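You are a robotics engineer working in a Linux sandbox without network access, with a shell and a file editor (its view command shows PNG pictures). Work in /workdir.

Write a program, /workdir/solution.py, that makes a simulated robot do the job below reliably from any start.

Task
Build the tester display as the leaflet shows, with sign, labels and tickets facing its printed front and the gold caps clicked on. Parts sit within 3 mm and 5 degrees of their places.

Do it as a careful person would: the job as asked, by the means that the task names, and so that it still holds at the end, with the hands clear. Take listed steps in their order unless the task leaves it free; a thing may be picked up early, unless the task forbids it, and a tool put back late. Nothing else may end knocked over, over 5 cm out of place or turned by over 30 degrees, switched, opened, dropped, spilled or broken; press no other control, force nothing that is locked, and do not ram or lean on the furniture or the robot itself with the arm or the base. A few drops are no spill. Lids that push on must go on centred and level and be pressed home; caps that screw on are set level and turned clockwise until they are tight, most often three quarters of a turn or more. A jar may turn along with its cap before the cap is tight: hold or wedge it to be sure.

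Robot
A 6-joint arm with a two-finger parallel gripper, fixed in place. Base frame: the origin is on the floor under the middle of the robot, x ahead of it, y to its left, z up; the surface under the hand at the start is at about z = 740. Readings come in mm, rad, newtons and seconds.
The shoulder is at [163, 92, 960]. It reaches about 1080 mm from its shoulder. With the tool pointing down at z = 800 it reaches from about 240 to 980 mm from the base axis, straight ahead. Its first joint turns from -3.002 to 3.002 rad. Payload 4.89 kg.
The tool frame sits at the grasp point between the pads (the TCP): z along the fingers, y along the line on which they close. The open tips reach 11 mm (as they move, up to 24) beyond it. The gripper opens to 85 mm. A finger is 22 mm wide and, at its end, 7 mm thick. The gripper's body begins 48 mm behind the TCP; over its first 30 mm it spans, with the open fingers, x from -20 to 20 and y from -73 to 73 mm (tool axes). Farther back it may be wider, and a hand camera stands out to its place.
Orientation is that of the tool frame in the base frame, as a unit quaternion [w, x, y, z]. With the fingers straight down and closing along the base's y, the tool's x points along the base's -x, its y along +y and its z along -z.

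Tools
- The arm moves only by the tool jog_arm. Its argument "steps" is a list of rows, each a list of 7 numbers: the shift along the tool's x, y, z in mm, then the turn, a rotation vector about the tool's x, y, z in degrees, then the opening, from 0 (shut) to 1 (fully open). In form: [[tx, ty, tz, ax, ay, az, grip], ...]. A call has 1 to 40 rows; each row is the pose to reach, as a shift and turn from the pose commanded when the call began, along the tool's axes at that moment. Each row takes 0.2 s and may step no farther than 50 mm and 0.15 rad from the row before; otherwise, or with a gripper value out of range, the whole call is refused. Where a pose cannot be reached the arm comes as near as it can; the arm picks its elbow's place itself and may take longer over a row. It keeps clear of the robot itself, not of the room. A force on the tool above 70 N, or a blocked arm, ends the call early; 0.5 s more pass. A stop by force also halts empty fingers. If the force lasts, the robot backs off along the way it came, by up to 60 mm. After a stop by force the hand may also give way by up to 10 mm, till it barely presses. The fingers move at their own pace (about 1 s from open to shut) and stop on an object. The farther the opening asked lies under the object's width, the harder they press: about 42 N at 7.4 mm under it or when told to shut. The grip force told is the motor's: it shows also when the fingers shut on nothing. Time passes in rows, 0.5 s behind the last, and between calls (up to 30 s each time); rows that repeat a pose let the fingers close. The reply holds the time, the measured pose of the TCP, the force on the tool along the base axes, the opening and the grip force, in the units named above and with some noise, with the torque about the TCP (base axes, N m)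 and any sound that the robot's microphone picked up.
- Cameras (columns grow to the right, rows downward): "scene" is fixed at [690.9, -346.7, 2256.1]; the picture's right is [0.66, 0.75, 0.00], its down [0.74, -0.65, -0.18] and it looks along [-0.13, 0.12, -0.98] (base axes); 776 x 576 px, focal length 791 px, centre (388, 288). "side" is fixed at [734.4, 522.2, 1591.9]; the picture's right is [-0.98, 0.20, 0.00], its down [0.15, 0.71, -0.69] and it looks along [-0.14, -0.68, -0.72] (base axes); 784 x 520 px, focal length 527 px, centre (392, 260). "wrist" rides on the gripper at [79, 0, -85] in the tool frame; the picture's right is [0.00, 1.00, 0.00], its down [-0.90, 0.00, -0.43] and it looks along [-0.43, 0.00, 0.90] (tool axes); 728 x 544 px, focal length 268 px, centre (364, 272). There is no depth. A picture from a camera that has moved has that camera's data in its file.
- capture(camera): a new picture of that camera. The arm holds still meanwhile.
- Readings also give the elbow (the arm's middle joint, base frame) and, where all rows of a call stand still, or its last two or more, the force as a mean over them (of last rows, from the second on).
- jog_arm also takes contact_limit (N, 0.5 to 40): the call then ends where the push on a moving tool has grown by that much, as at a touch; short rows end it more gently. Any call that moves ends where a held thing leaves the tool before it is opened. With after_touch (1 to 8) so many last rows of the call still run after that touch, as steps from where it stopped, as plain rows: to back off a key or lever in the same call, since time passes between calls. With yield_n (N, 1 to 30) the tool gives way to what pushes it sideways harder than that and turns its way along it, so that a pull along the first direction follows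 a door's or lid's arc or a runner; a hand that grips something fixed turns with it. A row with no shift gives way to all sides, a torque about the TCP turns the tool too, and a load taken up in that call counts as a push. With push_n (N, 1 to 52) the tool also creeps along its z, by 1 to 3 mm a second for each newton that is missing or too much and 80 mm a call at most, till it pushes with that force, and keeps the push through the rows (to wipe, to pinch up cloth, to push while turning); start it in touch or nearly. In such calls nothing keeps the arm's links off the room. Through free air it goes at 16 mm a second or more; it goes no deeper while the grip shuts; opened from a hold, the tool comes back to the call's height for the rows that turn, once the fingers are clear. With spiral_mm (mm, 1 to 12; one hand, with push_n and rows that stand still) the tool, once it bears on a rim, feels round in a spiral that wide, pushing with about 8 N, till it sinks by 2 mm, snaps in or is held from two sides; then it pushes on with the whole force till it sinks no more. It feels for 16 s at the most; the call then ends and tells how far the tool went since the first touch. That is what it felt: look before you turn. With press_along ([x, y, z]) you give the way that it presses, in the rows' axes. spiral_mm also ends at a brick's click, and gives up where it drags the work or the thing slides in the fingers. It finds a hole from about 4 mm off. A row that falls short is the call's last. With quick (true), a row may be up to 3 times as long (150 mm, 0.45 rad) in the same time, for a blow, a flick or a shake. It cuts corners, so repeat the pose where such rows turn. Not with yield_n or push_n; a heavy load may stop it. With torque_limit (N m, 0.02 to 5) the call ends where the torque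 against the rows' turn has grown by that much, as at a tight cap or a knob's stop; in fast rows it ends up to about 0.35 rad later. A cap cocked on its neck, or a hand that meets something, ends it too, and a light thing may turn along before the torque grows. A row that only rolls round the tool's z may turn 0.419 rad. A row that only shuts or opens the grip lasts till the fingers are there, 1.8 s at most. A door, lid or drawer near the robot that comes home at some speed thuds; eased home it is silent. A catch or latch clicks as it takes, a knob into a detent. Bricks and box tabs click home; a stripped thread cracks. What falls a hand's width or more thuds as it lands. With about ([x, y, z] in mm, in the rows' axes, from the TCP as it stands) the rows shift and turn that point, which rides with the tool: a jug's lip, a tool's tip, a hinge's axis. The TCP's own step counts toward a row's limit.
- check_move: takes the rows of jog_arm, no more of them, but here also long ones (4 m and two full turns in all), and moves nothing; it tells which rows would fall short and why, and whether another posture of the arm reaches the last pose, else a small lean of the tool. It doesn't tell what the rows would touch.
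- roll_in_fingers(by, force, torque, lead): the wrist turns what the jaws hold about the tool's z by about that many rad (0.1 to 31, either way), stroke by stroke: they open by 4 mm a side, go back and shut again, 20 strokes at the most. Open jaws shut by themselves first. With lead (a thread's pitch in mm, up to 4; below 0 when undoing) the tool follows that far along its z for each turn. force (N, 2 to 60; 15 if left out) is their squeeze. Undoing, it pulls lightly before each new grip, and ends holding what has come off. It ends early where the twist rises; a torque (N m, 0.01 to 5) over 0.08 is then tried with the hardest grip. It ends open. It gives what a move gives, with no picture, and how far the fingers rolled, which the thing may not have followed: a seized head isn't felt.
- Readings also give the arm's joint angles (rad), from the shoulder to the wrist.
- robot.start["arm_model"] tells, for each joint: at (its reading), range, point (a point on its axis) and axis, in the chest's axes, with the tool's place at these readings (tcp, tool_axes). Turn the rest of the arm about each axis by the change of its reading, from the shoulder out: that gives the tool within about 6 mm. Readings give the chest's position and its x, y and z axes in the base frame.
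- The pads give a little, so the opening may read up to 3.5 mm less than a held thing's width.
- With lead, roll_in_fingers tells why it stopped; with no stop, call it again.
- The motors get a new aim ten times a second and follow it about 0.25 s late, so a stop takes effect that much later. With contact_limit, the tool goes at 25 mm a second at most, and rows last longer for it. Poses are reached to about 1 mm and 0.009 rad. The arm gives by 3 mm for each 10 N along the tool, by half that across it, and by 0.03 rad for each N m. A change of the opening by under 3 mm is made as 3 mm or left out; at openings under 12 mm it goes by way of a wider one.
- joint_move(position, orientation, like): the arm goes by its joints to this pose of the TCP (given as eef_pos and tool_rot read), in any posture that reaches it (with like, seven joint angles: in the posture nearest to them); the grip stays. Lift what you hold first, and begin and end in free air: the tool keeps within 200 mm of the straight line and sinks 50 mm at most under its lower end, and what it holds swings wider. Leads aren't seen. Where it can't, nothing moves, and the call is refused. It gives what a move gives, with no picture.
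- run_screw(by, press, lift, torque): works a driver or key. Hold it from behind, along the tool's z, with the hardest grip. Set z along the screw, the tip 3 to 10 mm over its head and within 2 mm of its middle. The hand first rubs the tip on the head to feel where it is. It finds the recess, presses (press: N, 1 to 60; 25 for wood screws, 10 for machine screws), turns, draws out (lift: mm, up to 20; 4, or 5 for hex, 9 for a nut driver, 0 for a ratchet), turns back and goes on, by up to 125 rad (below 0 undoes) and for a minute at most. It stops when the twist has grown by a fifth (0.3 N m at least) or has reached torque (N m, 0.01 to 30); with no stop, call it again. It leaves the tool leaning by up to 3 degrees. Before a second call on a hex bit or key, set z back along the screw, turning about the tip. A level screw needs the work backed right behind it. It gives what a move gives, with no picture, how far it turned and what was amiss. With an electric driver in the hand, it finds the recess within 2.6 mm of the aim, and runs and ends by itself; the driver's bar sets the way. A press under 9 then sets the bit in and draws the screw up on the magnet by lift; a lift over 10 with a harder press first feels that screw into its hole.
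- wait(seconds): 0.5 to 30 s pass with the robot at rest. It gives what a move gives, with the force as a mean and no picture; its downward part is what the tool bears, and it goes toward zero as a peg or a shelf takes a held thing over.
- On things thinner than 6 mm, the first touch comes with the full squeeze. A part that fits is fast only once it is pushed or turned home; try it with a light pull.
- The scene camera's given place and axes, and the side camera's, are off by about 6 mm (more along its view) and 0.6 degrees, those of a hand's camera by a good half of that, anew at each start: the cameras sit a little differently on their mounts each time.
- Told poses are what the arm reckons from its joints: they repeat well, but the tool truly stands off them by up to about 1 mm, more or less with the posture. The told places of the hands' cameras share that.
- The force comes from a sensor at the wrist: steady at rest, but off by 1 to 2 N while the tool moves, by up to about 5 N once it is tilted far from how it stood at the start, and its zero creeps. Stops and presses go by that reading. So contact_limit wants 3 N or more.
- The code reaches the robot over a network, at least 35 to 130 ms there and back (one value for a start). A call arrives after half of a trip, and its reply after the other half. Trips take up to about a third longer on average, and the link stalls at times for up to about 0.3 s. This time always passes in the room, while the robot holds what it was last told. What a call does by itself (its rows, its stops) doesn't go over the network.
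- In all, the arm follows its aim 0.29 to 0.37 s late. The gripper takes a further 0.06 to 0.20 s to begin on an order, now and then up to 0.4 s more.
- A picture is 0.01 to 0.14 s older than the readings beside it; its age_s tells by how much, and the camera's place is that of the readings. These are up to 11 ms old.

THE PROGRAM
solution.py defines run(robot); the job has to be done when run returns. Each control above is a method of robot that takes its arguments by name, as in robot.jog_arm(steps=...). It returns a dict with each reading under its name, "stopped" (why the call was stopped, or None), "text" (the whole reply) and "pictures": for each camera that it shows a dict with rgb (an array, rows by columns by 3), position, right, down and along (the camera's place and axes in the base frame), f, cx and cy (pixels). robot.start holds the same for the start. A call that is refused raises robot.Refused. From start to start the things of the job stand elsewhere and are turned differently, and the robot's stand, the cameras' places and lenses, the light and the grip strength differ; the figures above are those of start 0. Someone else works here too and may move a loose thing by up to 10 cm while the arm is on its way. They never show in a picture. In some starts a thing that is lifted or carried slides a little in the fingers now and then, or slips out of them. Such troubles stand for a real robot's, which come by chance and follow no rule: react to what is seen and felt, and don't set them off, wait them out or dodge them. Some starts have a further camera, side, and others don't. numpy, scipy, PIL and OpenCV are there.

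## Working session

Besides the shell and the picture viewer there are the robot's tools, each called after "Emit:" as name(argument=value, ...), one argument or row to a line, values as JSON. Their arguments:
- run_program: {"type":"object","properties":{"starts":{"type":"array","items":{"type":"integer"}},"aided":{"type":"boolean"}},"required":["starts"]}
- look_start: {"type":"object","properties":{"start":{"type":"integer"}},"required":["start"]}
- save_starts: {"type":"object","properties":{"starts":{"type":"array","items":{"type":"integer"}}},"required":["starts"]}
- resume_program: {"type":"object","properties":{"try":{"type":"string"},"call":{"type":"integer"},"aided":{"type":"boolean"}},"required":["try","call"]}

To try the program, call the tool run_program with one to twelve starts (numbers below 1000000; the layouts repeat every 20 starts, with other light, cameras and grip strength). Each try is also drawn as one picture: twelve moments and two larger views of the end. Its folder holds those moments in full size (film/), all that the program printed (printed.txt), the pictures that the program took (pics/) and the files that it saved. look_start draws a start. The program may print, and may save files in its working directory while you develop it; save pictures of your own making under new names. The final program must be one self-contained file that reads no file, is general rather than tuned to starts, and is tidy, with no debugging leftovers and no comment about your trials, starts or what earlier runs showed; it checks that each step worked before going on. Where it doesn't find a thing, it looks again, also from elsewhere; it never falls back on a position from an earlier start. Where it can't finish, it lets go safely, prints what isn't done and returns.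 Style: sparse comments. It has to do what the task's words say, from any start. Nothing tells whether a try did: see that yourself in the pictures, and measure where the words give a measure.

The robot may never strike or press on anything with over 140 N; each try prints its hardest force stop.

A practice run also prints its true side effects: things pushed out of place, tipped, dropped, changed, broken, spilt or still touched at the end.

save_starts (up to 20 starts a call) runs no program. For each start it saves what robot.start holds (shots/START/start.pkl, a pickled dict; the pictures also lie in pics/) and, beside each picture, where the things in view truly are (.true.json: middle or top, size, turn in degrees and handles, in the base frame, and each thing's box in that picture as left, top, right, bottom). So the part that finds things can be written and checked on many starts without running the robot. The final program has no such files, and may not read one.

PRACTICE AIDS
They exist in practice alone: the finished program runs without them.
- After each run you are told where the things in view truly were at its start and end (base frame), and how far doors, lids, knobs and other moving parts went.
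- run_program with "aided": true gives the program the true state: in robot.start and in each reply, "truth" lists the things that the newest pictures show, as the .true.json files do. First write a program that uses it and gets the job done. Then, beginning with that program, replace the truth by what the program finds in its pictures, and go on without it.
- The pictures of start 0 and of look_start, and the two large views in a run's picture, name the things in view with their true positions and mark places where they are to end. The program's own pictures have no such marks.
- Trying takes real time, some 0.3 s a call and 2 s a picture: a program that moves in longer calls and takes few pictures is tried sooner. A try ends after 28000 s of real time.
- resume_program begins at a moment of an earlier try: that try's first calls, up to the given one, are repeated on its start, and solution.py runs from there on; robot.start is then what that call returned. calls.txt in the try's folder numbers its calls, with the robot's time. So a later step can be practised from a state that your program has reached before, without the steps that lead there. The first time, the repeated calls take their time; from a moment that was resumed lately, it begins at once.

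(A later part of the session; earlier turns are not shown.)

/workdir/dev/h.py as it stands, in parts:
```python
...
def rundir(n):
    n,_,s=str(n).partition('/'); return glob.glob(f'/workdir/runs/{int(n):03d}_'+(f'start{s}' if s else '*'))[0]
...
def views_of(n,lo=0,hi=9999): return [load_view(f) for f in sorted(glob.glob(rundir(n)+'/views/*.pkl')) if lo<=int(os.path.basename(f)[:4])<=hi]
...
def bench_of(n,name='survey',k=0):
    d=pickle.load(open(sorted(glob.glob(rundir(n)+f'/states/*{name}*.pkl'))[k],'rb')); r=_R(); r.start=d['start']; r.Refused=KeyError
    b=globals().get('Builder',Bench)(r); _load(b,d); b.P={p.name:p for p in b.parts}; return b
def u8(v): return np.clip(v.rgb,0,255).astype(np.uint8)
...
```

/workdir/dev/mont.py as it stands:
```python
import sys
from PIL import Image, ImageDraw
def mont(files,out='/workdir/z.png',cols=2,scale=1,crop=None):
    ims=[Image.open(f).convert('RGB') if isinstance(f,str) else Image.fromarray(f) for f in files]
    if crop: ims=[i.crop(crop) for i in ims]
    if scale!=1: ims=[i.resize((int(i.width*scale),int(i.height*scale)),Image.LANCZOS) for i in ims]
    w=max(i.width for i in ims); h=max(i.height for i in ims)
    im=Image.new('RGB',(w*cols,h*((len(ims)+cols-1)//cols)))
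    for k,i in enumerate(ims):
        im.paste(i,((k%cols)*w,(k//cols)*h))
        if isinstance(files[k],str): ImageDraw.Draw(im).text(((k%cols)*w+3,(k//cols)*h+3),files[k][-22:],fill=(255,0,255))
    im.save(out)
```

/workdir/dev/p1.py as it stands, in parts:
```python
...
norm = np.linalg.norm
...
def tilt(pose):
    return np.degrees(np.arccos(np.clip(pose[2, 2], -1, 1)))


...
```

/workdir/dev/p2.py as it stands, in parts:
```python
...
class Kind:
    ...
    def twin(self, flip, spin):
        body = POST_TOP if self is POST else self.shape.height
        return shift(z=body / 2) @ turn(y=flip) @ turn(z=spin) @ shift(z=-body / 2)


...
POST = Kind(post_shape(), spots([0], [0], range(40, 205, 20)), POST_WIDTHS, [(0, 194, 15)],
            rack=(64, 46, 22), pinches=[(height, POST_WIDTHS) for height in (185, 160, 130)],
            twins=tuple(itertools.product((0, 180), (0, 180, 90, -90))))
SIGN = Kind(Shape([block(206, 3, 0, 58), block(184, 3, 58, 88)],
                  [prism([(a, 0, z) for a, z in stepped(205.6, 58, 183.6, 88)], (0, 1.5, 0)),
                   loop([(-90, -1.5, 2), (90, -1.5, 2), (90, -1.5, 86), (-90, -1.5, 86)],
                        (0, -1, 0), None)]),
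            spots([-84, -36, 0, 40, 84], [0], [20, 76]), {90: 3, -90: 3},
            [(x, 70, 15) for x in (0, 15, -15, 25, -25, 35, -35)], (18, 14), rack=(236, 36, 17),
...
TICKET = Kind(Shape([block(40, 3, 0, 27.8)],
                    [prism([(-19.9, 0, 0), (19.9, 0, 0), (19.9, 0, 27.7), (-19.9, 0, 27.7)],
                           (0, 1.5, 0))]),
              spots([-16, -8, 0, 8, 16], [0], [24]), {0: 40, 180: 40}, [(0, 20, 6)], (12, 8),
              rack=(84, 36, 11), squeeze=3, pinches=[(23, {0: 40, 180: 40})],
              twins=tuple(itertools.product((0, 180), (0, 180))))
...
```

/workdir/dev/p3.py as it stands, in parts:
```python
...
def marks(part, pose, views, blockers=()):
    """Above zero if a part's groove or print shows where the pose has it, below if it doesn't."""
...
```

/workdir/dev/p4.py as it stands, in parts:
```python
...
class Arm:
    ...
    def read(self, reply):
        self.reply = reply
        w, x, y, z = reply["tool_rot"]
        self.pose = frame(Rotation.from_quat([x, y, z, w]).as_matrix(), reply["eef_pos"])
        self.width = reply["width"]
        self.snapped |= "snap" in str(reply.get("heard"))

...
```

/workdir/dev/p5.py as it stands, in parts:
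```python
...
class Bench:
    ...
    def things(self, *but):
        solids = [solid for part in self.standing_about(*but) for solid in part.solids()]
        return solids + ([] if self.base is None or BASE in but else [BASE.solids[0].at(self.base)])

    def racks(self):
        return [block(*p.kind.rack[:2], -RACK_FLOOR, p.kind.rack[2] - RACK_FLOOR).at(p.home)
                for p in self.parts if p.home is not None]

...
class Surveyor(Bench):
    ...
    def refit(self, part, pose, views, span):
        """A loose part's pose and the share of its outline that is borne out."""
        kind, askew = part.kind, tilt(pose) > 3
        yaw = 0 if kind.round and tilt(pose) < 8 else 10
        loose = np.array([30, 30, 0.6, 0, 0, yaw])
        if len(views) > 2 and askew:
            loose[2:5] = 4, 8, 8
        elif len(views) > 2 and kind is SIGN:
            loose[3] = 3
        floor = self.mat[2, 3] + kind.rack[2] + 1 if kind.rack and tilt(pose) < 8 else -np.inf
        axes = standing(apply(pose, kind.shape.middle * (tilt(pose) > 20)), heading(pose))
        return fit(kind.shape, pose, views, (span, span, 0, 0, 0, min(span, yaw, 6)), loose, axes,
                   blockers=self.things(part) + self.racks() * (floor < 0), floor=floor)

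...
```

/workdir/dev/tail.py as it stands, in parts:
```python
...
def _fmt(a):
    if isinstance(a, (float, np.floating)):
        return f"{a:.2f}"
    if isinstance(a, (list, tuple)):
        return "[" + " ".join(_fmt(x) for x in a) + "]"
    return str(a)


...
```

```bash
cd /workdir && sed -n 1,300p dev/p6.py
```

```text
# ---------------------------------------------------------------- building

SEARCH = [(0.0, 0.0)] + [(r * np.cos(a), r * np.sin(a)) for r, n in ((0.8, 6), (1.6, 10), (2.5, 12))
                         for a in np.arange(n) * 2 * np.pi / n]
STEEPEST = 62.0
UNSEEN = "isn't to be seen in its place"


@dataclass
class Grasp:
    tool: np.ndarray    # the tool in the part's frame
    width: float
    cost: float = 0.0

    def rise(self, part, pose):
        """The way out that takes the finger tips over the part."""
        tips = apply(pose @ self.tool, tip_reach(self.width) * UP)
        return min(80.0, apply(pose, part.kind.shape.skin)[:, 2].max() - tips[2] + 14)


@dataclass
class Goal:
    pose: np.ndarray
    depth: float = 0.0
    cost: float = 0.0
    spin: float = None  # for a part's own place: how it is turned there


def grasps(part):
    """The ways to hold a part. A fallen one is taken aslant, with the corners of the pads if need be."""
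    kind = part.kind
    for lean, (index, (x, height, inset)), (yaw, width) in itertools.product(
            kind.leans, enumerate(kind.grips), kind.widths.items()):
        tool = shift(x, 0, height) @ pointing_down(yaw, lean) @ shift(z=inset - tip_reach(width))
        yield Grasp(tool, width, (lean < 0) / 2 + index / 2)
    for index, (height, widths) in enumerate(kind.pinches if part.fallen else ()):
        for (yaw, width), lean in itertools.product(widths.items(), range(-175, 180, 10)):
            pinch = shift(z=height) @ pointing_down(yaw, lean)
            world = part.pose @ pinch
            if slant(world) <= STEEPEST and abs(world[2, 1]) < 0.6:
                for inset in (8, 5, 2.5, 1.2):
                    tool = pinch @ shift(np.sign(world[2, 0]) * (11 - inset), 0, inset - tip_reach(width))
                    if gap(apply(tool, hand_points(round(width + 4))), kind.shape.bulk, 1) >= 1:
                        yield Grasp(tool, width, index + (8 - inset) / 2)


class Planner(Surveyor):
    """Chooses how to take a part and where to take it."""

    def target(self, part):
        """Where a part belongs, going by the parts that take it."""
        if not part.hosts:
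            return self.base @ part.place
        seats = np.tile(part.place[:3, 3] + part.depth * UP, (len(part.hosts), 1))
        if len(seats) == 2:
            seats[:, 0] = [host.place[0, 3] for host in part.hosts]
        moved = np.array([apply(inv(self.base) @ host.pose @ inv(host.place), seat)
                          for host, seat in zip(part.hosts, seats)])
        across = moved[-1] - moved[0]
        return (self.base @ shift(*(moved - seats).mean(0)) @ part.place
                @ turn(z=np.degrees(np.arctan2(across[1], across[0]))))

    def awkwardness(self, tool, width, margin, rise, solids):
        """How tight it is for the hand to come to this pose and to leave it; inf if it can't."""
        stations = [shift(*h * way_out(tool)) @ tool for h in np.linspace(0, rise, 2 + int(rise / 22))]
        if not all(map(self.arm.reaches, (stations[0], stations[-1]))):
            return np.inf
        floors = self.floors() + [BASE.solids[0].at(self.base)]
        if gap(apply(tool, hand_points(round(width))), floors, 0.3) < 0.3:
            return np.inf
        room = 9.0
        for station in stations:
            room = self.clearance(station, width + margin, solids, room)
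            if room < 1.2:
                return np.inf
        return 30 / room - 30 / 9 + 150 * max(0, self.arm.posture(stations[-1])[0] - 0.95)

    def plan(self, part, goals, held=None):
        """The handiest grasp that is clear both at the part and at one of the goals, with that goal."""
        choice = [held] if held else list(grasps(part))
        solids, known = self.obstacles(part), {}
        tools = np.array([grasp.tool for grasp in choice])
        first, last = part.pose @ tools, np.array([goal.pose @ tools for goal in goals])
        costs = np.degrees(np.arccos(np.clip(-last[..., :3, 1] @ self.base[:3, 0], -1, 1))) / 90
        costs += [grasp.cost for grasp in choice]
        costs += [[goal.cost + norm(untwist(inv(part.pose) @ goal.pose)[3:]) / 200] for goal in goals]
        for ends in [last] if held else [first, last]:
            angles = slant(ends)
            costs += np.where(angles > STEEPEST, np.inf, angles / 16 + (angles / 40) ** 2)
            costs += 6 * ends[..., 2, 1] ** 2

        def tightness(pose, grasp, margin, least):
            key = (np.rint((pose @ grasp.tool) * 20).astype(int).tobytes(), grasp.width, margin)
            if key not in known:
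                known[key] = self.awkwardness(pose @ grasp.tool, grasp.width, margin,
                                              max(least, grasp.rise(part, pose)), solids)
            return known[key]

        best, lowest = None, np.inf
        for i, j in zip(*np.unravel_index(np.argsort(costs, None), costs.shape)):
            goal, grasp, cost = goals[i], choice[j], costs[i, j]
            if cost >= lowest:
                break
            if not held:
                cost += tightness(part.pose, grasp, part.kind.margins[0], 0)
            if cost < lowest:
                short = min(goal.depth / 2, 4) * part.fallen
                cost += tightness(raised(goal.pose, short), grasp, part.kind.margins[1], goal.depth + 18)
            if cost < lowest:
                best, lowest = (grasp, goal), cost
        if best: dbg("plan", part.name, "width", best[0].width, "slants", slant(part.pose @ best[0].tool), slant(best[1].pose @ best[0].tool), "yaw", yaw_and_swing(inv(self.base) @ best[1].pose @ best[0].tool)[0], "goal", best[1].spin, untwist(inv(self.mat) @ best[1].pose).round(), lowest)  #dbg
        else: dbg("no plan", part.name, len(goals))  #dbg
        return best

    def free_spots(self, part):
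        """Places on the mat with room to set a part down, the roomiest first."""
        x, y = grid_of(np.array(MAT_SIZE) / 2 - 45, 20)
        points = apply(self.mat, np.c_[x.ravel(), y.ravel(), np.full(x.size, 10)])
        room = np.min([solid.distance(points) for solid in self.obstacles(part)], axis=0)
        worth = np.minimum(room, 75) - 0.03 * norm(points - part.pose[:3, 3], axis=1) - 0.05 * y.ravel()
        worth[room < norm(part.kind.shape.skin[:, :2], axis=1).max() * (0.3 if part.kind is SHELF else 1) + 6] = -np.inf
        found = []
        while len(found) < 5 and worth.max() > -np.inf:
            found.append(points[worth.argmax()])
            worth[norm(points - found[-1], axis=1) < 50] = -np.inf
        return [standing(point - 10 * UP, heading(self.base)) for point in found]

    def resting_places(self, part):
        """Where a part can wait: in its rack, upright on the mat, or, halfway up from its head, lying."""
        kind, goals = part.kind, []
        if part.home is not None:
            goals += [Goal(part.home @ turn(z=spin), kind.rack[2] - RACK_FLOOR, spin / 90) for spin in (0, 180)]
        lying = raised(turn(x=-90), kind.shape.skin[:, 1].max()) @ shift(*-kind.shape.middle)
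        for (rank, spot), yaw in itertools.product(enumerate(self.free_spots(part)), range(-180, 180, 30)):
            cost = 4 + rank + abs(yaw) / (100 if part.fallen else 15)
            goals.append(Goal(spot @ turn(z=yaw), 0, cost + 20 * (kind in (SIGN, TICKET))))
            if tilt(part.pose) > 115:
                goals.append(Goal(spot @ turn(z=yaw) @ lying, 0, cost + 10))
        solids = self.things(part) + self.racks()
        return [goal for goal in goals if gap(apply(goal.pose, kind.shape.skin), solids, 4) >= 4
                or goal.depth and gap(apply(goal.pose, kind.shape.skin), self.things(part), 1) >= 1]

    def next_move(self, part):
        """A grasp and a goal: the part's own place or, failing that, one from which it is handier to take."""
        found = None
        if not (part.fallen and part.kind.round):
            found = self.plan(part, [Goal(self.target(part) @ turn(z=spin), part.depth, spin=spin)
                                     for spin in part.kind.spins])
        goals = [] if found else self.resting_places(part)
        return self.plan(part, goals) if goals else found

    def fingertips_on(self, part, point, way=np.zeros(3)):
        """The handiest pose in which the shut finger tips touch a point from above and can go that way."""
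        solids, options = self.obstacles(part), []
        for lean, yaw in itertools.product((0, 10, 20, 30), range(-180, 180, 30)):
            tool = frame((self.base @ pointing_down(yaw, lean))[:3, :3])
            tool = shift(*point - apply(tool, (9 * (lean > 0), 0, tip_reach(0)))) @ tool
            cost = max(self.awkwardness(shift(*share * way) @ tool, 0, 0, 25, solids) for share in (0, 0.5, 1))
            options.append((cost + lean / 8 + abs(yaw) / 200, tool))
        cost, tool = min(options, key=lambda option: option[0])
        if cost == np.inf:
            raise Trouble(f"the hand can't get at the {part.name}")
        return tool


class Builder(Planner):
    """Takes the parts one by one, seats them, checks them, and puts right what has gone wrong."""

    def __init__(self, robot):
        super().__init__(robot)
        self.grasp = None
        self.upset = False

    def approach(self, part, choose):
        """Brings the hand over a part and makes sure of where that is. Returns choose's grasp and goal."""
        arm = self.arm
        for _ in range(4):
            found = choose(part)
            if found is None:
                return None
            grasp, before = found[0], part.pose
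            if abs(arm.opening - grasp.width - part.kind.margins[0]) > 3:
                arm.grip(grasp.width + part.kind.margins[0])
            tool = before @ grasp.tool
            over = shift(*grasp.rise(part, before) * way_out(tool)) @ tool
            views = []
            if part.kind in (SIGN, TICKET) and not part.fallen:
                self.travel(self.within_reach(shift(*15 * UP - 60 * self.base[:3, 1]) @ over))
                views.append(self.look())
            self.travel(over)
            views.append(self.look())
            pose, share = self.refit(part, before, views, 5)
            dbg("hover", untwist(inv(before) @ pose), share)  #dbg
            if share < 0.45:
                part.last_seen, part.pose = before[:3, 3], None
                raise Trouble(f"the {part.name} isn't where it was")
            part.pose = self.facing(part, pose, views)
            change = untwist(inv(before) @ part.pose)
            if part.kind in (POT, TESTER): dbg("facing", change[5])  #dbg
            if norm(change[:3]) < 4 and norm(change[3:]) < 7:
                self.mind_neighbours(part, views)
                return found
        raise Trouble(f"the {part.name} doesn't stand still")

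    def mind_neighbours(self, part, views):
        for other in self.standing_about(part):
            if not other.done and other.kind is not CUP and norm((other.pose - part.pose)[:2, 3]) < 170:
                share = colour_share(other, other.pose, views, self.things(other) + self.racks())
                dbg("neighbour", other.name, share, level=1 + (share > 0.4))  #dbg
                if share < 0.1 and not other.doubted:
                    other.doubted = True
                    raise Trouble(f"the {other.name} isn't where it was")

    def close_on(self, part, grasp):
        arm, tool = self.arm, part.pose @ grasp.tool
        out, rise = way_out(tool), grasp.rise(part, part.pose)
        over, short = shift(*rise * out) @ tool, 0.0
        arm.settle(shift(*(rise - 8) * out) @ tool)
        if arm.advance(-(rise - 8) * out, 6):
            short = (arm.pose - tool)[:3, 3] @ out + 0.5
            dbg("touched", short, arm.reply["force"])  #dbg
            if short > 3:
                arm.glide(over)
                raise Trouble(f"the fingers met something at the {part.name}")
        arm.settle(shift(*short * out) @ tool)
        error = untwist(inv(arm.pose) @ tool) * (1, 0, 1, 0, 1, 0)
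        arm.grip(grasp.width - part.kind.squeeze)
        dbg("gripped", arm.width, arm.reply["force"], untwist(inv(tool) @ arm.pose))  #dbg
        if not -4.5 < arm.width - grasp.width < 2.5:
            arm.grip(grasp.width + part.kind.margins[0])
            arm.glide(over)
            raise Trouble(f"the fingers missed the {part.name}")
        self.held, self.hold, self.grasp = part, twist(error) @ inv(grasp.tool), grasp

    def lift(self):
        arm, low = self.arm, self.arm.aim
        try:
            arm.glide(shift(*36 * way_out(low)) @ low, 10)
        except Trouble:
            if arm.holds():
                arm.advance((low - arm.aim)[:3, 3], 3)
                self.let_go(self.held.pose)
            raise

    def let_go(self, pose):
        arm, part = self.arm, self.held
        part.pose, self.held = pose, None
        arm.grip(max(arm.width, self.grasp.width) + part.kind.margins[1])
        out = way_out(arm.aim)
        rise = self.grasp.rise(part, pose) + max(0.0, (arm.pose - arm.aim)[:3, 3] @ out)
        arm.glide(shift(*rise * out) @ arm.aim, 10)

    def feel_hold(self, view):
        """Updates how the part sits in the fingers. Tells by how much it has slid."""
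        part, before = self.held, view.tool @ self.hold
        pads = view.tool @ shift(z=tip_reach(self.arm.width) - 10)
        shape, swing = part.kind.shape, 0.4 if slant(view.tool) < 25 or part.kind is SIGN else 2.0
        pose, share = fit(shape, before, [view], np.zeros(6), (0.6, 0.4, 0.6, 0.4, swing, 0.4), pads)
        slid, better = fit(shape, before, [view], (6, 0, 14, 0, 8, 0), (9, 0.4, 9, 0.4, 9, 0.4), pads)
        dbg("in hand", untwist(inv(pads) @ pose @ inv(before) @ pads), share, "wide", untwist(inv(pads) @ slid @ inv(before) @ pads), better, self.arm.width)  #dbg
        if share < 0.58 and better > share + 0.18:
            pose, share = slid, better
            dbg("SLID")  #dbg
        if share < 0.35:
            raise Trouble(f"the {part.name} isn't in the fingers as it should be")
        self.hold, part.pose = inv(view.tool) @ pose, pose
        change = untwist(inv(before) @ pose)
        return max(norm(change[:3]), norm(change[3:5]))

    def seen_in_place(self, part, views, span=0.0):
        tipping = {POST: 2.6, SUPPORT: 2.0}.get(part.kind, 0)
        loose = [0.3 + span] * 2 + [0.5 + span] + [0.5 + tipping] * 2 + [0 if part.kind.round else 1]
        hiding = self.held.solids() if self.held else []
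        sunk = 0 if part.kind in (SIGN, CAP, SHELF) else part.depth + 0.5
        return fit(part.kind.shape, part.pose, views, (span, span, span, tipping, tipping, 0), loose,
                   blockers=self.things(part) + hiding, floor=part.pose[2, 3] + sunk if sunk else -np.inf)

    def line_up(self, part, spin, doubt):
        """Holds the part over its place and looks at both. Returns the place."""
        aside = shift(y=-60, z=12) if part.kind is SIGN else shift()
        for _ in range(3):
            self.travel(raised(self.target(part) @ aside @ turn(z=spin) @ inv(self.hold), part.depth + 18))
            view = self.look()
            slid = self.feel_hold(view)
            if part.kind.round:
                angle = untwist(inv(part.pose) @ self.facing(part, part.pose, [view]))[5]
                if part.kind in (POT, TESTER): dbg("in hand facing", angle)  #dbg
                self.hold = self.hold @ turn(z=angle * (abs(angle) < 20))
            self.follow_base([view])
            for host in part.hosts:
                pose, share = self.seen_in_place(host, [view], 1.0 * (host.kind is SHELF))
                dbg("host", host.name, untwist(inv(self.base @ host.place) @ pose), share, level=1 + (not doubt))  #dbg
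                host.pose = pose if share > 0.5 and (doubt or host.kind is SHELF) else self.base @ host.place
            target = self.target(part) @ turn(z=spin)
            if slid < 3:
                return target
            if not self.plan(part, [Goal(target, part.depth)], Grasp(inv(self.hold), self.grasp.width)):
                break
        raise Trouble(f"the {part.name} has slid in the fingers")
```

```bash
cd /workdir && sed -n 301,600p dev/p6.py; cat dev/tail.py dev/h.py dev/log.sh
```

```text
    def height_over(self, target):
        return (self.arm.pose @ self.hold)[2, 3] - target[2, 3]

    def seat(self, target, depth, offsets):
        """Lowers the held part into a hole, trying beside it where it meets the rim."""
        arm = self.arm
        rim = raised(target @ inv(self.hold), depth + 3)
        arm.glide(raised(rim, max(0.0, (arm.aim - rim)[2, 3])))
        if arm.advance((rim - arm.aim)[:3, 3], 4):
            offsets = ()
        for dx, dy in offsets:
            arm.settle(raised(target @ shift(dx, dy) @ inv(self.hold), depth + 3))
            arm.advance(-(depth + 10) * UP, 4)
            short = self.height_over(target)
            dbg("descent", (dx, dy), short, arm.reply["force"], arm.reply.get("heard"))  #dbg
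            if 1.2 < short < depth - 2.5 and self.held.kind is not CAP:
                arm.advance(-(short + 6) * UP, 10, 3)
                short = self.height_over(target)
                dbg("push", short, arm.reply["force"])  #dbg
            if short < min(depth - 3.5, 6):
                return True
            arm.glide(raised(arm.aim, max(2.0, depth + 3 - short)), 10)
        arm.glide(raised(arm.aim, 15), 10)
        return False

    def seat_sign(self, sign, target):
        """Dips one tab into its groove, leans that post aside a little, and swings the other tab in."""
        arm = self.arm

        def tipped(x, z, angle):
            return target @ shift(x, 0, sign.depth + z) @ turn(y=-angle) @ inv(self.hold)

        arm.glide(tipped(0, 30, 0))
        arm.settle(tipped(2.3, 26, 6))
        arm.jog([arm.aim] * 3)
        free = np.array(arm.reply["moment"])
        for pose in (tipped(2.3, 1.7, 6), tipped(-2.5, 1.7, 6), tipped(-1.9, -9, 0), tipped(0, -14, 0)):
            stopped = arm.jog(between(arm.aim, pose, 4, 1), contact_limit=4)
            torque = (arm.reply["moment"] - free) @ target[:3, 1]
            dbg("sign entry", bool(stopped), self.height_over(target), arm.reply["force"], torque)  #dbg
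            if stopped or abs(torque) > 0.16:
                break
        else:
            arm.advance((raised(self.base @ sign.place @ inv(self.hold), -9) - arm.aim)[:3, 3], 7)
            dbg("sign down", self.height_over(target), arm.reply["force"])  #dbg
            if self.height_over(target) < 8:
                return True
        arm.glide(raised(arm.aim, sign.depth + 30 - self.height_over(target)), 10)
        return False

    def install(self, part, spin):
        """Puts the held part in its place."""
        self.arm.snapped = False
        for attempt, offsets in enumerate((SEARCH[:7], SEARCH[:17], SEARCH)):
            target = self.line_up(part, spin, attempt > 0)
            dbg_state(self, "inspected " + part.name)  #dbg
            if self.seat_sign(part, target) if part.kind is SIGN else self.seat(target, part.depth, offsets):
                break
        else:
            raise Trouble(f"the {part.name} doesn't go in")
        if part.kind is CAP and not self.arm.snapped:
            self.arm.advance(-14 * UP, 24, 2)
            dbg("click", self.arm.reply.get("heard"), self.arm.reply["force"])  #dbg
        part.done, part.clicked = True, self.arm.snapped
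        self.let_go(target @ turn(z=-spin))

    def set_down(self, goal):
        """Puts the held part in its rack or on the mat. Tells whether it did."""
        arm = self.arm
        self.travel(raised(goal.pose @ inv(self.hold), goal.depth + 20))
        with contextlib.suppress(Trouble):
            self.feel_hold(self.look())
        if goal.depth:
            if not self.seat(goal.pose, goal.depth, SEARCH[:17]):
                return False
        else:
            arm.glide(raised(goal.pose @ inv(self.hold), 20))
            arm.advance(-60 * UP, 3)
        dbg("set down", self.height_over(goal.pose))  #dbg
        self.let_go(goal.pose)
        return True

    def put_away(self):
        """Sets down what the fingers hold, wherever that can be done."""
        goals = self.resting_places(self.held)
        while goals and (found := self.plan(self.held, goals, Grasp(inv(self.hold), self.grasp.width))):
            if self.set_down(found[1]):
                return
            goals = [goal for goal in goals if not goal.depth]
        self.arm.advance(-300 * UP, 3, 8)
        self.let_go(self.arm.pose @ self.hold)

    def drag(self, part):
        """Draws a part that the fingers can't get round into the open, under their shut tips."""
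        arm, shape = self.arm, part.kind.shape
        middle, skin = apply(part.pose, shape.middle), apply(part.pose, shape.skin)
        solids = self.obstacles(part, *[BASE] * int(skin[:, 2].min() > self.base[2, 3] - 3))
        solids += [block(2000, 200, -99, 99, 0, -MAT_SIZE[1] / 2 - 100).at(self.mat)]
        ways = [45 * turn(z=angle)[:3, 0] for angle in range(0, 360, 20)]
        way = max(ways, key=lambda w: sum(gap(skin + share * w, solids, 22) for share in (0.2, 0.6, 1)))
        heights = np.arange(shape.radius, 0, -0.5)
        inside = shape.distance(apply(inv(part.pose), middle + heights[:, None] * UP)) < 0
        tool = self.fingertips_on(part, middle + heights[inside.argmax()] * UP, way)
        dbg("drag", way)  #dbg
        arm.grip(0)
        self.travel(raised(tool, 22))
        arm.advance(-26 * UP, 3)
        arm.jog([shift(*way * i / 12) @ arm.aim for i in range(1, 13)], push_n=4,
                press_along=list(-arm.aim[2, :3]))
        arm.glide(raised(arm.aim, 35), 10)
        part.last_seen, part.pose = middle + way, None

    def move(self, part):
        """Takes a part to its place, or a step nearer to that."""
        found = self.approach(part, self.next_move)
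        if found is None:
            self.drag(part)
            self.upset = True
            return
        grasp, goal = found
        self.close_on(part, grasp)
        self.lift()
        if goal.spin is not None:
            self.install(part, goal.spin)
        elif not self.set_down(goal):
            self.put_away()

    def press_cap(self, cap):
        """Presses a cap home from above with the shut finger tips."""
        arm = self.arm
        on_top = self.fingertips_on(cap, apply(cap.pose, CAP.shape.height * UP))
        self.travel(raised(on_top, 22))
        arm.grip(0)
        arm.snapped = False
        for force in (32, 50):
            if not arm.snapped:
                arm.settle(raised(on_top, 6))
                arm.advance(-12 * UP, 4, 3)
                arm.jog([arm.aim] * 10, push_n=force, press_along=list(-arm.aim[2, :3]))
                dbg("top press", arm.reply.get("heard"), arm.reply["force"], untwist(inv(on_top) @ arm.pose))  #dbg
                arm.glide(raised(on_top, 22), 10)
        cap.clicked = arm.snapped

    def straighten(self, sign):
        """Takes hold of the seated sign and brings it, and the posts with it, back to the middle."""
        place = self.base @ sign.place
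        found = self.approach(sign, lambda part: self.plan(part, [Goal(place)]))
        if found:
            self.close_on(sign, found[0])
            try:
                self.arm.settle(raised(place, (sign.pose - place)[2, 3]) @ inv(self.hold))
            finally:
                self.let_go(place)
            for part in self.parts:
                if part.done and part.kind in (POST, CAP):
                    part.pose = self.base @ part.place

    def fault(self, part, views):
        """What the views show to be wrong with a seated part, or None."""
        pose, share = self.seen_in_place(part, views, 1.5)
        if share < 0.45:
            dbg("UNSEEN", part.name, share)  #dbg
            return UNSEEN
        part.pose = self.facing(part, pose, views)
        off = inv(self.base @ part.place) @ part.pose
        dbg("SEEN", part.name, untwist(off), share, len(views))  #dbg
        if part.kind is CAP and not part.clicked:
            return "hasn't clicked"
        if norm(apply(off, part.kind.shape.middle) - part.kind.shape.middle) > 2.4 or tilt(off) > 3.5:
            return "isn't quite in its place"
        if part.kind.spins is not ANY_WAY and min(abs(wrap(heading(off) - s)) for s in part.kind.spins) > 3:
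            return "doesn't face the front"
        return None

    def examine(self, part):
        """A seated part's fault, going by a glance or, if that leaves a doubt, by views from three sides."""
        if self.fault(part, [self.look()]) is None:
            return None
        if part.kind is CAP and not part.clicked:
            return "hasn't clicked"
        middle = apply(part.pose, part.kind.shape.middle)
        views = self.look_from([(middle, 130 + part.kind.shape.radius, yaw, 35) for yaw in (-45, 0, 45)])
        self.follow_base(views)
        return self.fault(part, views)

    def mend(self, part, fault):
        sign = next(other for other in self.parts if other.kind is SIGN)
        if part.kind is CAP and not part.clicked:
            self.press_cap(part)
        elif part.kind in (POST, SIGN, CAP) and sign.done and fault is not UNSEEN:
            self.straighten(sign)
        elif not any(other.done and part in other.hosts for other in self.parts) and not part.clicked:
            part.done = False
            if fault is UNSEEN:
                part.last_seen, part.pose = part.pose[:3, 3], None
                self.upset = True

    def free_hand(self):
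        arm = self.arm
        if self.held and arm.holds():
            return self.put_away()
        if self.held:
            part, self.held = self.held, None
            part.last_seen, part.pose = (arm.pose @ self.hold)[:3, 3], None
        clear = raised(arm.aim, 45)
        if arm.reaches(clear):
            arm.advance(45 * way_out(arm.aim), 10, 15)

    def see_to(self, part):
        """Works at a part until it sits in its place and looks right, as far as that can be done."""
        mended = 0
        for _ in range(14):
            try:
                if self.upset or part.pose is None:
                    self.free_hand()
                    self.arm.grip(FULL_OPENING)
                    self.survey_again()
                    self.upset = False
                self.arm.jog([self.arm.aim])  #dbg
                dbg_state(self, "before " + part.name)  #dbg
                if part.pose is None:
                    raise Trouble(f"the {part.name} isn't to be found")
                if not part.done:
                    self.move(part)
                    continue
                part.flaw = self.examine(part)
                if part.flaw is None or mended == 2:
                    return
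                print(f"The {part.name} {part.flaw}.")
                mended += 1
                self.mend(part, part.flaw)
            except Trouble as trouble:
                dbg("TROUBLE", trouble)  #dbg
                print(f"At the {part.name}: {str(trouble)[:70]}.")
                self.upset = True
        raise Trouble(f"the {part.name} can't be put in its place")

    def front_views(self):
        stations = [(-110, 20, 60, 230, -30, 35), (0, 71, 170, 260, 0, 35), (0, -20, 40, 230, 0, 40),
                    (110, 20, 60, 230, 30, 35), (0, 0, 60, 330, 0, 15)]
        views = self.look_from([(apply(self.base, s[:3]), *s[3:]) for s in stations])
        self.follow_base(views)
        return views

    def build(self):
        if "resume" in _S: _load(self, _S["resume"])  #dbg
        for attempts_left in (2, 1, 0):
            if self.surveyed: break  #dbg
            try:
                self.survey()
                break
            except Trouble:
                if not attempts_left:
                    raise
        for part in self.parts:
            if part.done: continue  #dbg
            self.see_to(part)
        self.arm.grip(FULL_OPENING)
        for _ in range(2):
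            views = self.front_views()
            doubtful = [part for part in self.parts if self.fault(part, views)]
            for part in doubtful:
                self.see_to(part)
            if not doubtful:
                break

    def finish(self):
        """Lets go safely, takes the hand clear, and tells what isn't done."""
        if self.base is not None:
            with contextlib.suppress(Trouble):
                self.free_hand()
            with contextlib.suppress(Trouble):
                self.arm.grip(FULL_OPENING)
                clear = self.vantage(self.base[:3, 3], 420, 0, 20)
                if clear is not None:
                    self.travel(clear)
        wanting = [f"the {part.name} {part.flaw if part.done else 'is not in its place'}"
                   for part in self.parts if part.flaw or not part.done]
        print("Not done: " + "; ".join(wanting) + "." if wanting else "The display is built.")


def run(robot):
    builder = Builder(robot)
    _S["builder"] = builder  #dbg
    try:
        builder.build()
    except Trouble as trouble:
        print(f"Stopped: {trouble}.")
    finally:
        builder.finish()


# ---- debugging trailer
import os as _os, pickle as _pickle, time as _time, traceback as _tb
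np.set_printoptions(precision=2, suppress=True, linewidth=220)
_S = {"calls": 0, "time": 0.0, "views": [], "file": None}


def _fmt(a):
    if isinstance(a, (float, np.floating)):
        return f"{a:.2f}"
    if isinstance(a, (list, tuple)):
        return "[" + " ".join(_fmt(x) for x in a) + "]"
    return str(a)


def dbg(*a, level=1):
    if _S["file"] is None:
        _S["file"] = open("dbg.txt", "a")
    _S["file"].write(f"{level} #{_S['calls']} t={_S['time']:.0f} c={_time.process_time():.0f} " + " ".join(_fmt(x) for x in a) + "\n")
    _S["file"].flush()


def dbg_view(view):
    _os.makedirs("views", exist_ok=True)
    d = dict(view.__dict__)
    d["rgb"] = np.clip(view.rgb, 0, 255).astype(np.uint8)
    d["blockers"] = [(s.half, s.round, s.pose) for s in view.blockers]
    _pickle.dump(d, open(f"views/{_S['calls']:04d}.pkl", "wb"))


_PF = ("pose", "home", "last_seen", "doubted", "done", "clicked", "flaw")


def _dump(b):
    return dict(mat=b.mat, base=b.base, error=b.error, surveyed=b.surveyed, upset=b.upset,
                balance=b.balance, mounts=b.mounts, held=b.held and b.held.name, hold=b.hold,
                grasp=b.grasp and (b.grasp.tool, b.grasp.width),
                parts={p.name: {k: getattr(p, k) for k in _PF} for p in b.parts}, aim=b.arm.aim, opening=b.arm.opening,
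                start={k: v for k, v in _S["start"].items() if k != "pictures"}, calls=_S["calls"])


def _load(b, d):
    b.mat, b.base, b.error, b.balance, b.mounts, b.hold = (d[k] for k in ("mat", "base", "error", "balance", "mounts", "hold"))
    b.surveyed, b.upset = d.get("surveyed", True), d.get("upset", False)
    b.grasp = d.get("grasp") and Grasp(*d["grasp"])
    racks = [p[:3, 3] for h, r, p in d.get("racks", [])]
    for p in b.parts:
        v = d["parts"][p.name]
            p.__dict__.update(v)
        else:
            p.pose, p.done = v
            p.clicked = p.done and p.kind is CAP
            old = [q for h, r, q in d["racks"] if p.kind.rack and np.allclose(2 * h, p.kind.rack)]
            if old:
                q = old[[o.name for o in b.parts if o.kind is p.kind].index(p.name)]
                p.home = standing((*q[:2, 3], b.mat[2, 3] + RACK_FLOOR), heading(q))
        if p.name == d["held"]:
            b.held = p
    b.arm.aim, b.arm.opening, b.extra = d["aim"], d["opening"], d.get("extra")


def dbg_state(b, name, **extra):
    _os.makedirs("states", exist_ok=True)
    _pickle.dump(dict(_dump(b), extra=extra), open(f"states/{_S['calls']:04d}_{name.replace(' ', '_')}.pkl", "wb"))


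class _Spy:
    def __init__(self, robot):
        self._r, self.start, self.Refused = robot, robot.start, robot.Refused

    def __getattr__(self, name):
        def call(**k):
            _S["calls"] += 1
            r = getattr(self._r, name)(**k)
            if "time" in r:
                _S["time"] = r["time"]
            if r.get("truth"):
                _S["truth"] = r["truth"]
                if name == "capture":
                    _os.makedirs("truth", exist_ok=True)
                    _pickle.dump(r["truth"], open(f"truth/{_S['calls']:04d}.pkl", "wb"))
            if name != "capture":
                open("texts.txt", "a").write(f"#{_S['calls']} {r['text']}\n")
            return r
        return call


_run = run


def run(robot):
    spy = _Spy(robot)
    _S["start"] = dict(robot.start)
    if RESUME:
        d = _pickle.load(open(RESUME, "rb"))
        _S["calls"], _S["resume"] = d["calls"], d
        _S["start"] = spy.start = {**d["start"], **robot.start}
    try:
        _run(spy)
    except Exception:
        dbg(_tb.format_exc())
        print(_tb.format_exc()[-600:])
"""offline harness: exec(open('dev/h.py').read())"""
import sys,glob,pickle,os,json,time
sys.path.insert(0,'/workdir/dev')
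from mont import mont
exec(''.join(open(f).read() for f in sorted(glob.glob('/workdir/dev/p[1-9].py')))+open('/workdir/dev/tail.py').read())
LEVEL=1
def dbg(*a,level=1):
    if level<=LEVEL: print(' '.join(_fmt(x) for x in a))
def dbg_view(v): pass
def dbg_state(*a,**k): pass
def rundir(n):
    n,_,s=str(n).partition('/'); return glob.glob(f'/workdir/runs/{int(n):03d}_'+(f'start{s}' if s else '*'))[0]
def load_view(f):
    d=pickle.load(open(f,'rb')); v=View.__new__(View); v.__dict__.update(d); v.rgb=np.float32(v.rgb)
    v.blockers=[Solid(-h,h,r,p) for h,r,p in d['blockers']]; v.n=int(os.path.basename(f)[:4]); return v
def views_of(n,lo=0,hi=9999): return [load_view(f) for f in sorted(glob.glob(rundir(n)+'/views/*.pkl')) if lo<=int(os.path.basename(f)[:4])<=hi]
def view_at(n,k): return load_view(rundir(n)+f'/views/{k:04d}.pkl')
class _R: pass
def bench_of(n,name='survey',k=0):
    d=pickle.load(open(sorted(glob.glob(rundir(n)+f'/states/*{name}*.pkl'))[k],'rb')); r=_R(); r.start=d['start']; r.Refused=KeyError
    b=globals().get('Builder',Bench)(r); _load(b,d); b.P={p.name:p for p in b.parts}; return b
def u8(v): return np.clip(v.rgb,0,255).astype(np.uint8)
def overlay(v,shape,pose,size=70,s=3,**h):
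    t=Trace(v,shape,pose,1,**h); H,W=v.rgb.shape[:2]
    if size:
        c=np.median(t.pixels,0).astype(int) if len(t.pixels) else np.array([364,272]); c=np.clip(c,size,[W-size,H-size]); o=c-size
        a=u8(v)[o[1]:o[1]+2*size,o[0]:o[0]+2*size]
    else: a=u8(v); o=np.zeros(2)
    a=cv2.resize(a,None,fx=s,fy=s,interpolation=cv2.INTER_CUBIC)
    for p in ((t.pixels-o+.5)*s-.5).round().astype(int): cv2.circle(a,tuple(map(int,p)),0 if size else 1,(255,0,0),-1)
    return a
def truth0(s):
    out={}
    for f in glob.glob(f'/workdir/shots/{s%20}/pics/*.true.json'):
        for t in json.load(open(f))['things']: out[(t['name'],tuple(t['centre']))]=t
    return list(out.values())

TN={POST:'grooved post',SIGN:'header sign',SUPPORT:'shelf support',SHELF:'display shelf'}
def tname(p): return TN.get(p.kind) or {TESTER:p.colour+' tester',POT:p.colour+' cream pot',TICKET:p.colour+' name ticket'}.get(p.kind)
def compare(b,T):
    out=[]
    for p in b.parts:
        if p.pose is None: out.append(p.name+' MISSING'); continue
        c=[t for t in T if t['name']==tname(p)]
        if not c: continue
        m=apply(p.pose,(0,0,c[0]['size'][2]/2)); t=min(c,key=lambda t:norm(m-t['centre']))
        e=m-t['centre']; y=wrap(heading(p.pose)-t['yaw'],180 if len(p.kind.spins)==2 else 360)
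        out.append(f"{p.name} {norm(e[:2]):.1f}/{e[2]:.1f}/{y:.0f}"+('!!' if norm(e)>2 or abs(y)>3 else ''))
    return '; '.join(out)
#!/bin/bash
# log.sh rundir-glob [from-pattern] : compact level-1 log
for d in /workdir/runs/$1*; do echo "== $(basename $d)"; grep -v '^2 ' $d/dbg.txt | sed -n "/${2:-plan}/,\$p" | sed 's/^1 \(#[0-9]*\) t=[0-9]* c=[0-9]*/\1/; s/  */ /g; s/\[ /[/g; s/ \]/]/g; s/-0\. /0 /g; s/ 0\. / 0 /g' | cut -c1-${W:-170}; done
```

```bash
cd /workdir && ls runs && ls runs/017_start9 runs/017_start9/states | head -70 && cat > dev/marks_t.py <<'E'
exec(open('dev/h.py').read())
LEVEL=0
for r in sys.argv[1:]:
    st=sorted(glob.glob(rundir(r)+'/states/*before_left_post*'))
    n=int(os.path.basename(st[0])[:4])
    b=bench_of(r,'before_left_post'); vs=views_of(r,0,n)
    for v in vs: v.camera=v.told@b.error
    out=[]
    for p in b.parts:
        if p.kind in (POST,SIGN,TICKET):
            near=[v for v in vs if p.kind is POST or norm(v.camera[:3,3]-p.pose[:3,3])<260]
            tw=[t for t in p.kind.twins if p.kind is not POST or t in((0,0),(0,180))]
            out.append(p.name+' '+_fmt([marks(p,p.pose@p.kind.twin(*t),near,b.things(p)) for t in tw]))
    print(r,'; '.join(out))
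E
python3 dev/marks_t.py $(ls -d runs/017_* | sed 's/.*start/17\//')
```

```text
002_start9
003_start0
004_start0
005_start0
006_start0
007_start0
008_start0
009_start0
009_start4
009_start6
010_start0
011_start0
012_start0
013_start6
014_start1
014_start12
014_start3
014_start6
015_start0
015_start1
015_start2
015_start3
015_start4
015_start5
015_start7
015_start8
016_start7
017_start10
017_start11
017_start13
017_start14
017_start15
017_start16
017_start17
017_start18
017_start21
017_start22
017_start28
017_start9
runs/017_start9:
calls.txt
dbg.txt
film
film.png
pics
printed.txt
solution.py
states
texts.txt
truth
views

runs/017_start9/states:
0030_before_left_post.pkl
0045_inspected_left_post.pkl
0058_before_right_post.pkl
0068_inspected_right_post.pkl
0077_before_sign.pkl
0091_inspected_sign.pkl
0104_before_left_cap.pkl
0116_inspected_left_cap.pkl
0125_before_right_cap.pkl
0135_inspected_right_cap.pkl
0149_before_left_support.pkl
0163_inspected_left_support.pkl
0172_before_right_support.pkl
0181_inspected_right_support.pkl
0190_before_shelf.pkl
0205_inspected_shelf.pkl
0211_before_pink_tester.pkl
0220_inspected_pink_tester.pkl
0229_before_teal_tester.pkl
0242_inspected_teal_tester.pkl
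0251_before_orange_tester.pkl
0261_inspected_orange_tester.pkl
0267_before_purple_tester.pkl
0280_inspected_purple_tester.pkl
0286_before_green_pot.pkl
0299_inspected_green_pot.pkl
0305_before_blue_pot.pkl
0318_inspected_blue_pot.pkl
0324_before_brown_pot.pkl
0337_inspected_brown_pot.pkl
0343_before_steel_cup.pkl
0356_inspected_steel_cup.pkl
0362_before_green_ticket.pkl
0374_inspected_green_ticket.pkl
0381_before_blue_ticket.pkl
0396_inspected_blue_ticket.pkl
0405_before_brown_ticket.pkl
0417_inspected_brown_ticket.pkl
17/10 left post [1.28 0.00]; right post [1.78 0.00]; sign [0.00 0.00]; green ticket [0.00 0.00 0.00 0.00]; blue ticket [0.00 0.00 0.00 0.00]; brown ticket [0.00 0.00 0.00 0.00]
17/11 left post [1.76 0.00]; right post [1.33 0.00]; sign [0.00 0.00]; green ticket [0.00 0.00 0.00 0.00]; blue ticket [0.00 0.00 0.00 0.00]; brown ticket [0.00 0.00 0.00 0.00]
17/13 left post [1.43 0.00]; right post [1.52 0.00]; sign [0.00 0.00]; green ticket [0.00 0.00 0.00 0.00]; blue ticket [0.00 0.00 0.00 0.00]; brown ticket [0.00 0.00 0.00 0.00]
17/14 left post [1.31 0.00]; right post [1.37 0.00]; sign [0.00 0.00]; green ticket [0.00 0.00 0.00 0.00]; blue ticket [0.00 0.00 0.00 0.00]; brown ticket [0.00 0.00 0.00 0.00]
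17/15 left post [1.34 0.00]; right post [1.87 0.00]; sign [0.00 0.00]; green ticket [0.00 0.00 0.00 0.00]; blue ticket [0.00 0.00 0.00 0.00]; brown ticket [0.00 0.00 0.00 0.00]
17/16 left post [1.46 0.00]; right post [1.69 0.00]; sign [0.00 0.00]; green ticket [0.00 0.00 0.00 0.00]; blue ticket [0.00 0.00 0.00 0.00]; brown ticket [0.00 0.00 0.00 0.00]
17/17 left post [1.34 0.00]; right post [1.78 0.00]; sign [0.00 0.00]; green ticket [0.00 0.00 0.00 0.00]; blue ticket [0.00 0.00 0.00 0.00]; brown ticket [0.00 0.00 0.00 0.00]
17/18 left post [1.23 0.00]; right post [1.55 0.00]; sign [0.00 0.00]; green ticket [0.00 0.00 0.00 0.00]; blue ticket [0.00 0.00 0.00 0.00]; brown ticket [0.00 0.00 0.00 0.00]
17/21 left post [1.84 0.00]; right post [1.43 0.00]; sign [0.00 0.00]; green ticket [0.00 0.00 0.00 0.00]; blue ticket [0.00 0.00 0.00 0.00]; brown ticket [0.00 0.00 0.00 0.00]
17/22 left post [1.34 0.00]; right post [1.69 0.00]; sign [0.00 0.00]; green ticket [0.00 0.00 0.00 0.00]; blue ticket [0.00 0.00 0.00 0.00]; brown ticket [0.00 0.00 0.00 0.00]
17/28 left post [1.79 0.00]; right post [1.49 0.00]; sign [0.00 0.00]; green ticket [0.00 0.00 0.00 0.00]; blue ticket [0.00 0.00 0.00 0.00]; brown ticket [0.00 0.00 0.00 0.00]
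17/9 left post [1.76 0.00]; right post [1.35 0.00]; sign [0.00 0.00]; green ticket [0.00 0.00 0.00 0.00]; blue ticket [0.00 0.00 0.00 0.00]; brown ticket [0.00 0.00 0.00 0.00]
```

```bash
cd /workdir && cat > dev/marks_t2.py <<'E'
exec(open('dev/h.py').read())
LEVEL=0
for r in sys.argv[1:]:
    out=[]
    for nm in ('sign','green ticket','blue ticket','brown ticket'):
        k=nm.replace(' ','_')
        st=sorted(glob.glob(rundir(r)+f'/states/*before_{k}*')); 
        if not st: continue
        n=int(os.path.basename(st[0])[:4])
        b=bench_of(r,'before_'+k); vs=views_of(r,n,n+10)[:2]
        p=b.P[nm]
        pose,share=b.refit(p,p.pose,vs,5)
        out.append(nm+' '+_fmt([marks(p,pose@p.kind.twin(*t),vs,b.things(p)) for t in p.kind.twins]))
        # seated, last views
    st=sorted(glob.glob(rundir(r)+'/states/*')); 
    print(r,'; '.join(out))
E
python3 dev/marks_t2.py 17/9 17/10 17/11 17/13 17/15 17/22 17/28 17/21 15/1 15/2 15/3
```

```text
Traceback (most recent call last):
  File "/workdir/dev/marks_t2.py", line 12, in <module>
    pose,share=b.refit(p,p.pose,vs,5)
               ~~~~~~~^^^^^^^^^^^^^^^
  File "<string>", line 1275, in refit
TypeError: can't multiply sequence by non-int of type 'numpy.bool'
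```

```bash
cd /workdir && python3 - <<'E'
s=open('dev/p5.py').read()
s=s.replace("""        floor = self.mat[2, 3] + kind.rack[2] + 1 if kind.rack and tilt(pose) < 8 else -np.inf
""","""        racked = kind.rack and tilt(pose) < 8
""").replace("""                   blockers=self.things(part) + self.racks() * (floor < 0), floor=floor)""",
"""                   blockers=self.things(part) + ([] if racked else self.racks()),
                   floor=self.mat[2, 3] + kind.rack[2] + 1 if racked else -np.inf)""")
open('dev/p5.py','w').write(s)
E
python3 dev/marks_t2.py 17/9 17/10 17/11 17/13 17/15 17/22 17/28 17/21 15/1 15/2 15/3
```

```text
17/9 sign [0.00 0.00]; green ticket [0.11 0.00 0.21 0.00]; blue ticket [0.05 0.00 0.28 0.00]; brown ticket [0.24 0.00 0.33 0.00]
17/10 sign [0.00 0.00]; green ticket [0.18 0.00 0.25 0.00]; blue ticket [0.12 0.00 0.31 0.00]; brown ticket [0.33 0.00 0.30 0.00]
17/11 sign [0.00 0.00]; green ticket [0.05 0.00 0.16 0.00]; blue ticket [0.12 0.00 0.32 0.00]; brown ticket [0.14 0.00 0.26 0.00]
17/13 sign [0.00 0.00]; green ticket [0.26 0.00 0.20 0.00]; blue ticket [0.15 0.00 0.21 0.00]; brown ticket [0.50 0.00 0.26 0.00]
17/15 sign [0.00 0.00]; green ticket [0.10 0.00 0.15 0.00]; blue ticket [0.05 0.00 0.30 0.00]; brown ticket [0.21 0.00 0.25 0.00]
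17/22 sign [0.00 0.00]; green ticket [0.02 0.00 0.08 0.00]; blue ticket [0.04 0.00 0.29 0.00]; brown ticket [0.18 0.00 0.21 0.00]
17/28 sign [0.00 0.00]; green ticket [-0.00 0.00 0.14 0.00]; blue ticket [0.03 0.00 0.26 0.00]; brown ticket [0.07 0.00 0.29 0.00]
17/21 sign [0.00 0.00]; green ticket [0.12 0.00 0.17 0.00]; blue ticket [0.18 0.00 0.29 0.00]; brown ticket [0.24 0.00 0.26 0.00]
15/1 sign [0.00 0.00]; green ticket [-0.01 0.00 0.02 0.00]; blue ticket [0.00 0.00 0.20 0.00]; brown ticket [0.01 0.00 0.12 0.00]
15/2 sign [0.00 0.00]
15/3 sign [0.00 0.00]; green ticket [0.03 0.00 0.00 0.00]; blue ticket [0.00 0.00 0.00 0.00]; brown ticket [0.16 0.00 0.18 0.00]
```

```bash
cd /workdir && python3 - <<'E'
exec(open('dev/h.py').read())
ims=[]
for r,k in (('17/9','sign'),('17/22','sign'),('17/28','green_ticket'),('15/1','green_ticket')):
    st=sorted(glob.glob(rundir(r)+f'/states/*before_{k}*')); n=int(os.path.basename(st[0])[:4])
    vs=views_of(r,n,n+10)[:2]
    ims+= [u8(v) for v in vs]
    print([v.n for v in vs])
ims=[cv2.resize(a,(546,408)) for a in ims]
while len(ims)%3: ims.append(ims[0]*0)
cv2.imwrite('/tmp/a.png',np.vstack([np.hstack(ims[i:i+3]) for i in range(0,len(ims),3)])[...,::-1])
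E
```

```text
[80, 82]
[71, 73]
[363, 365]
[487, 489]
```

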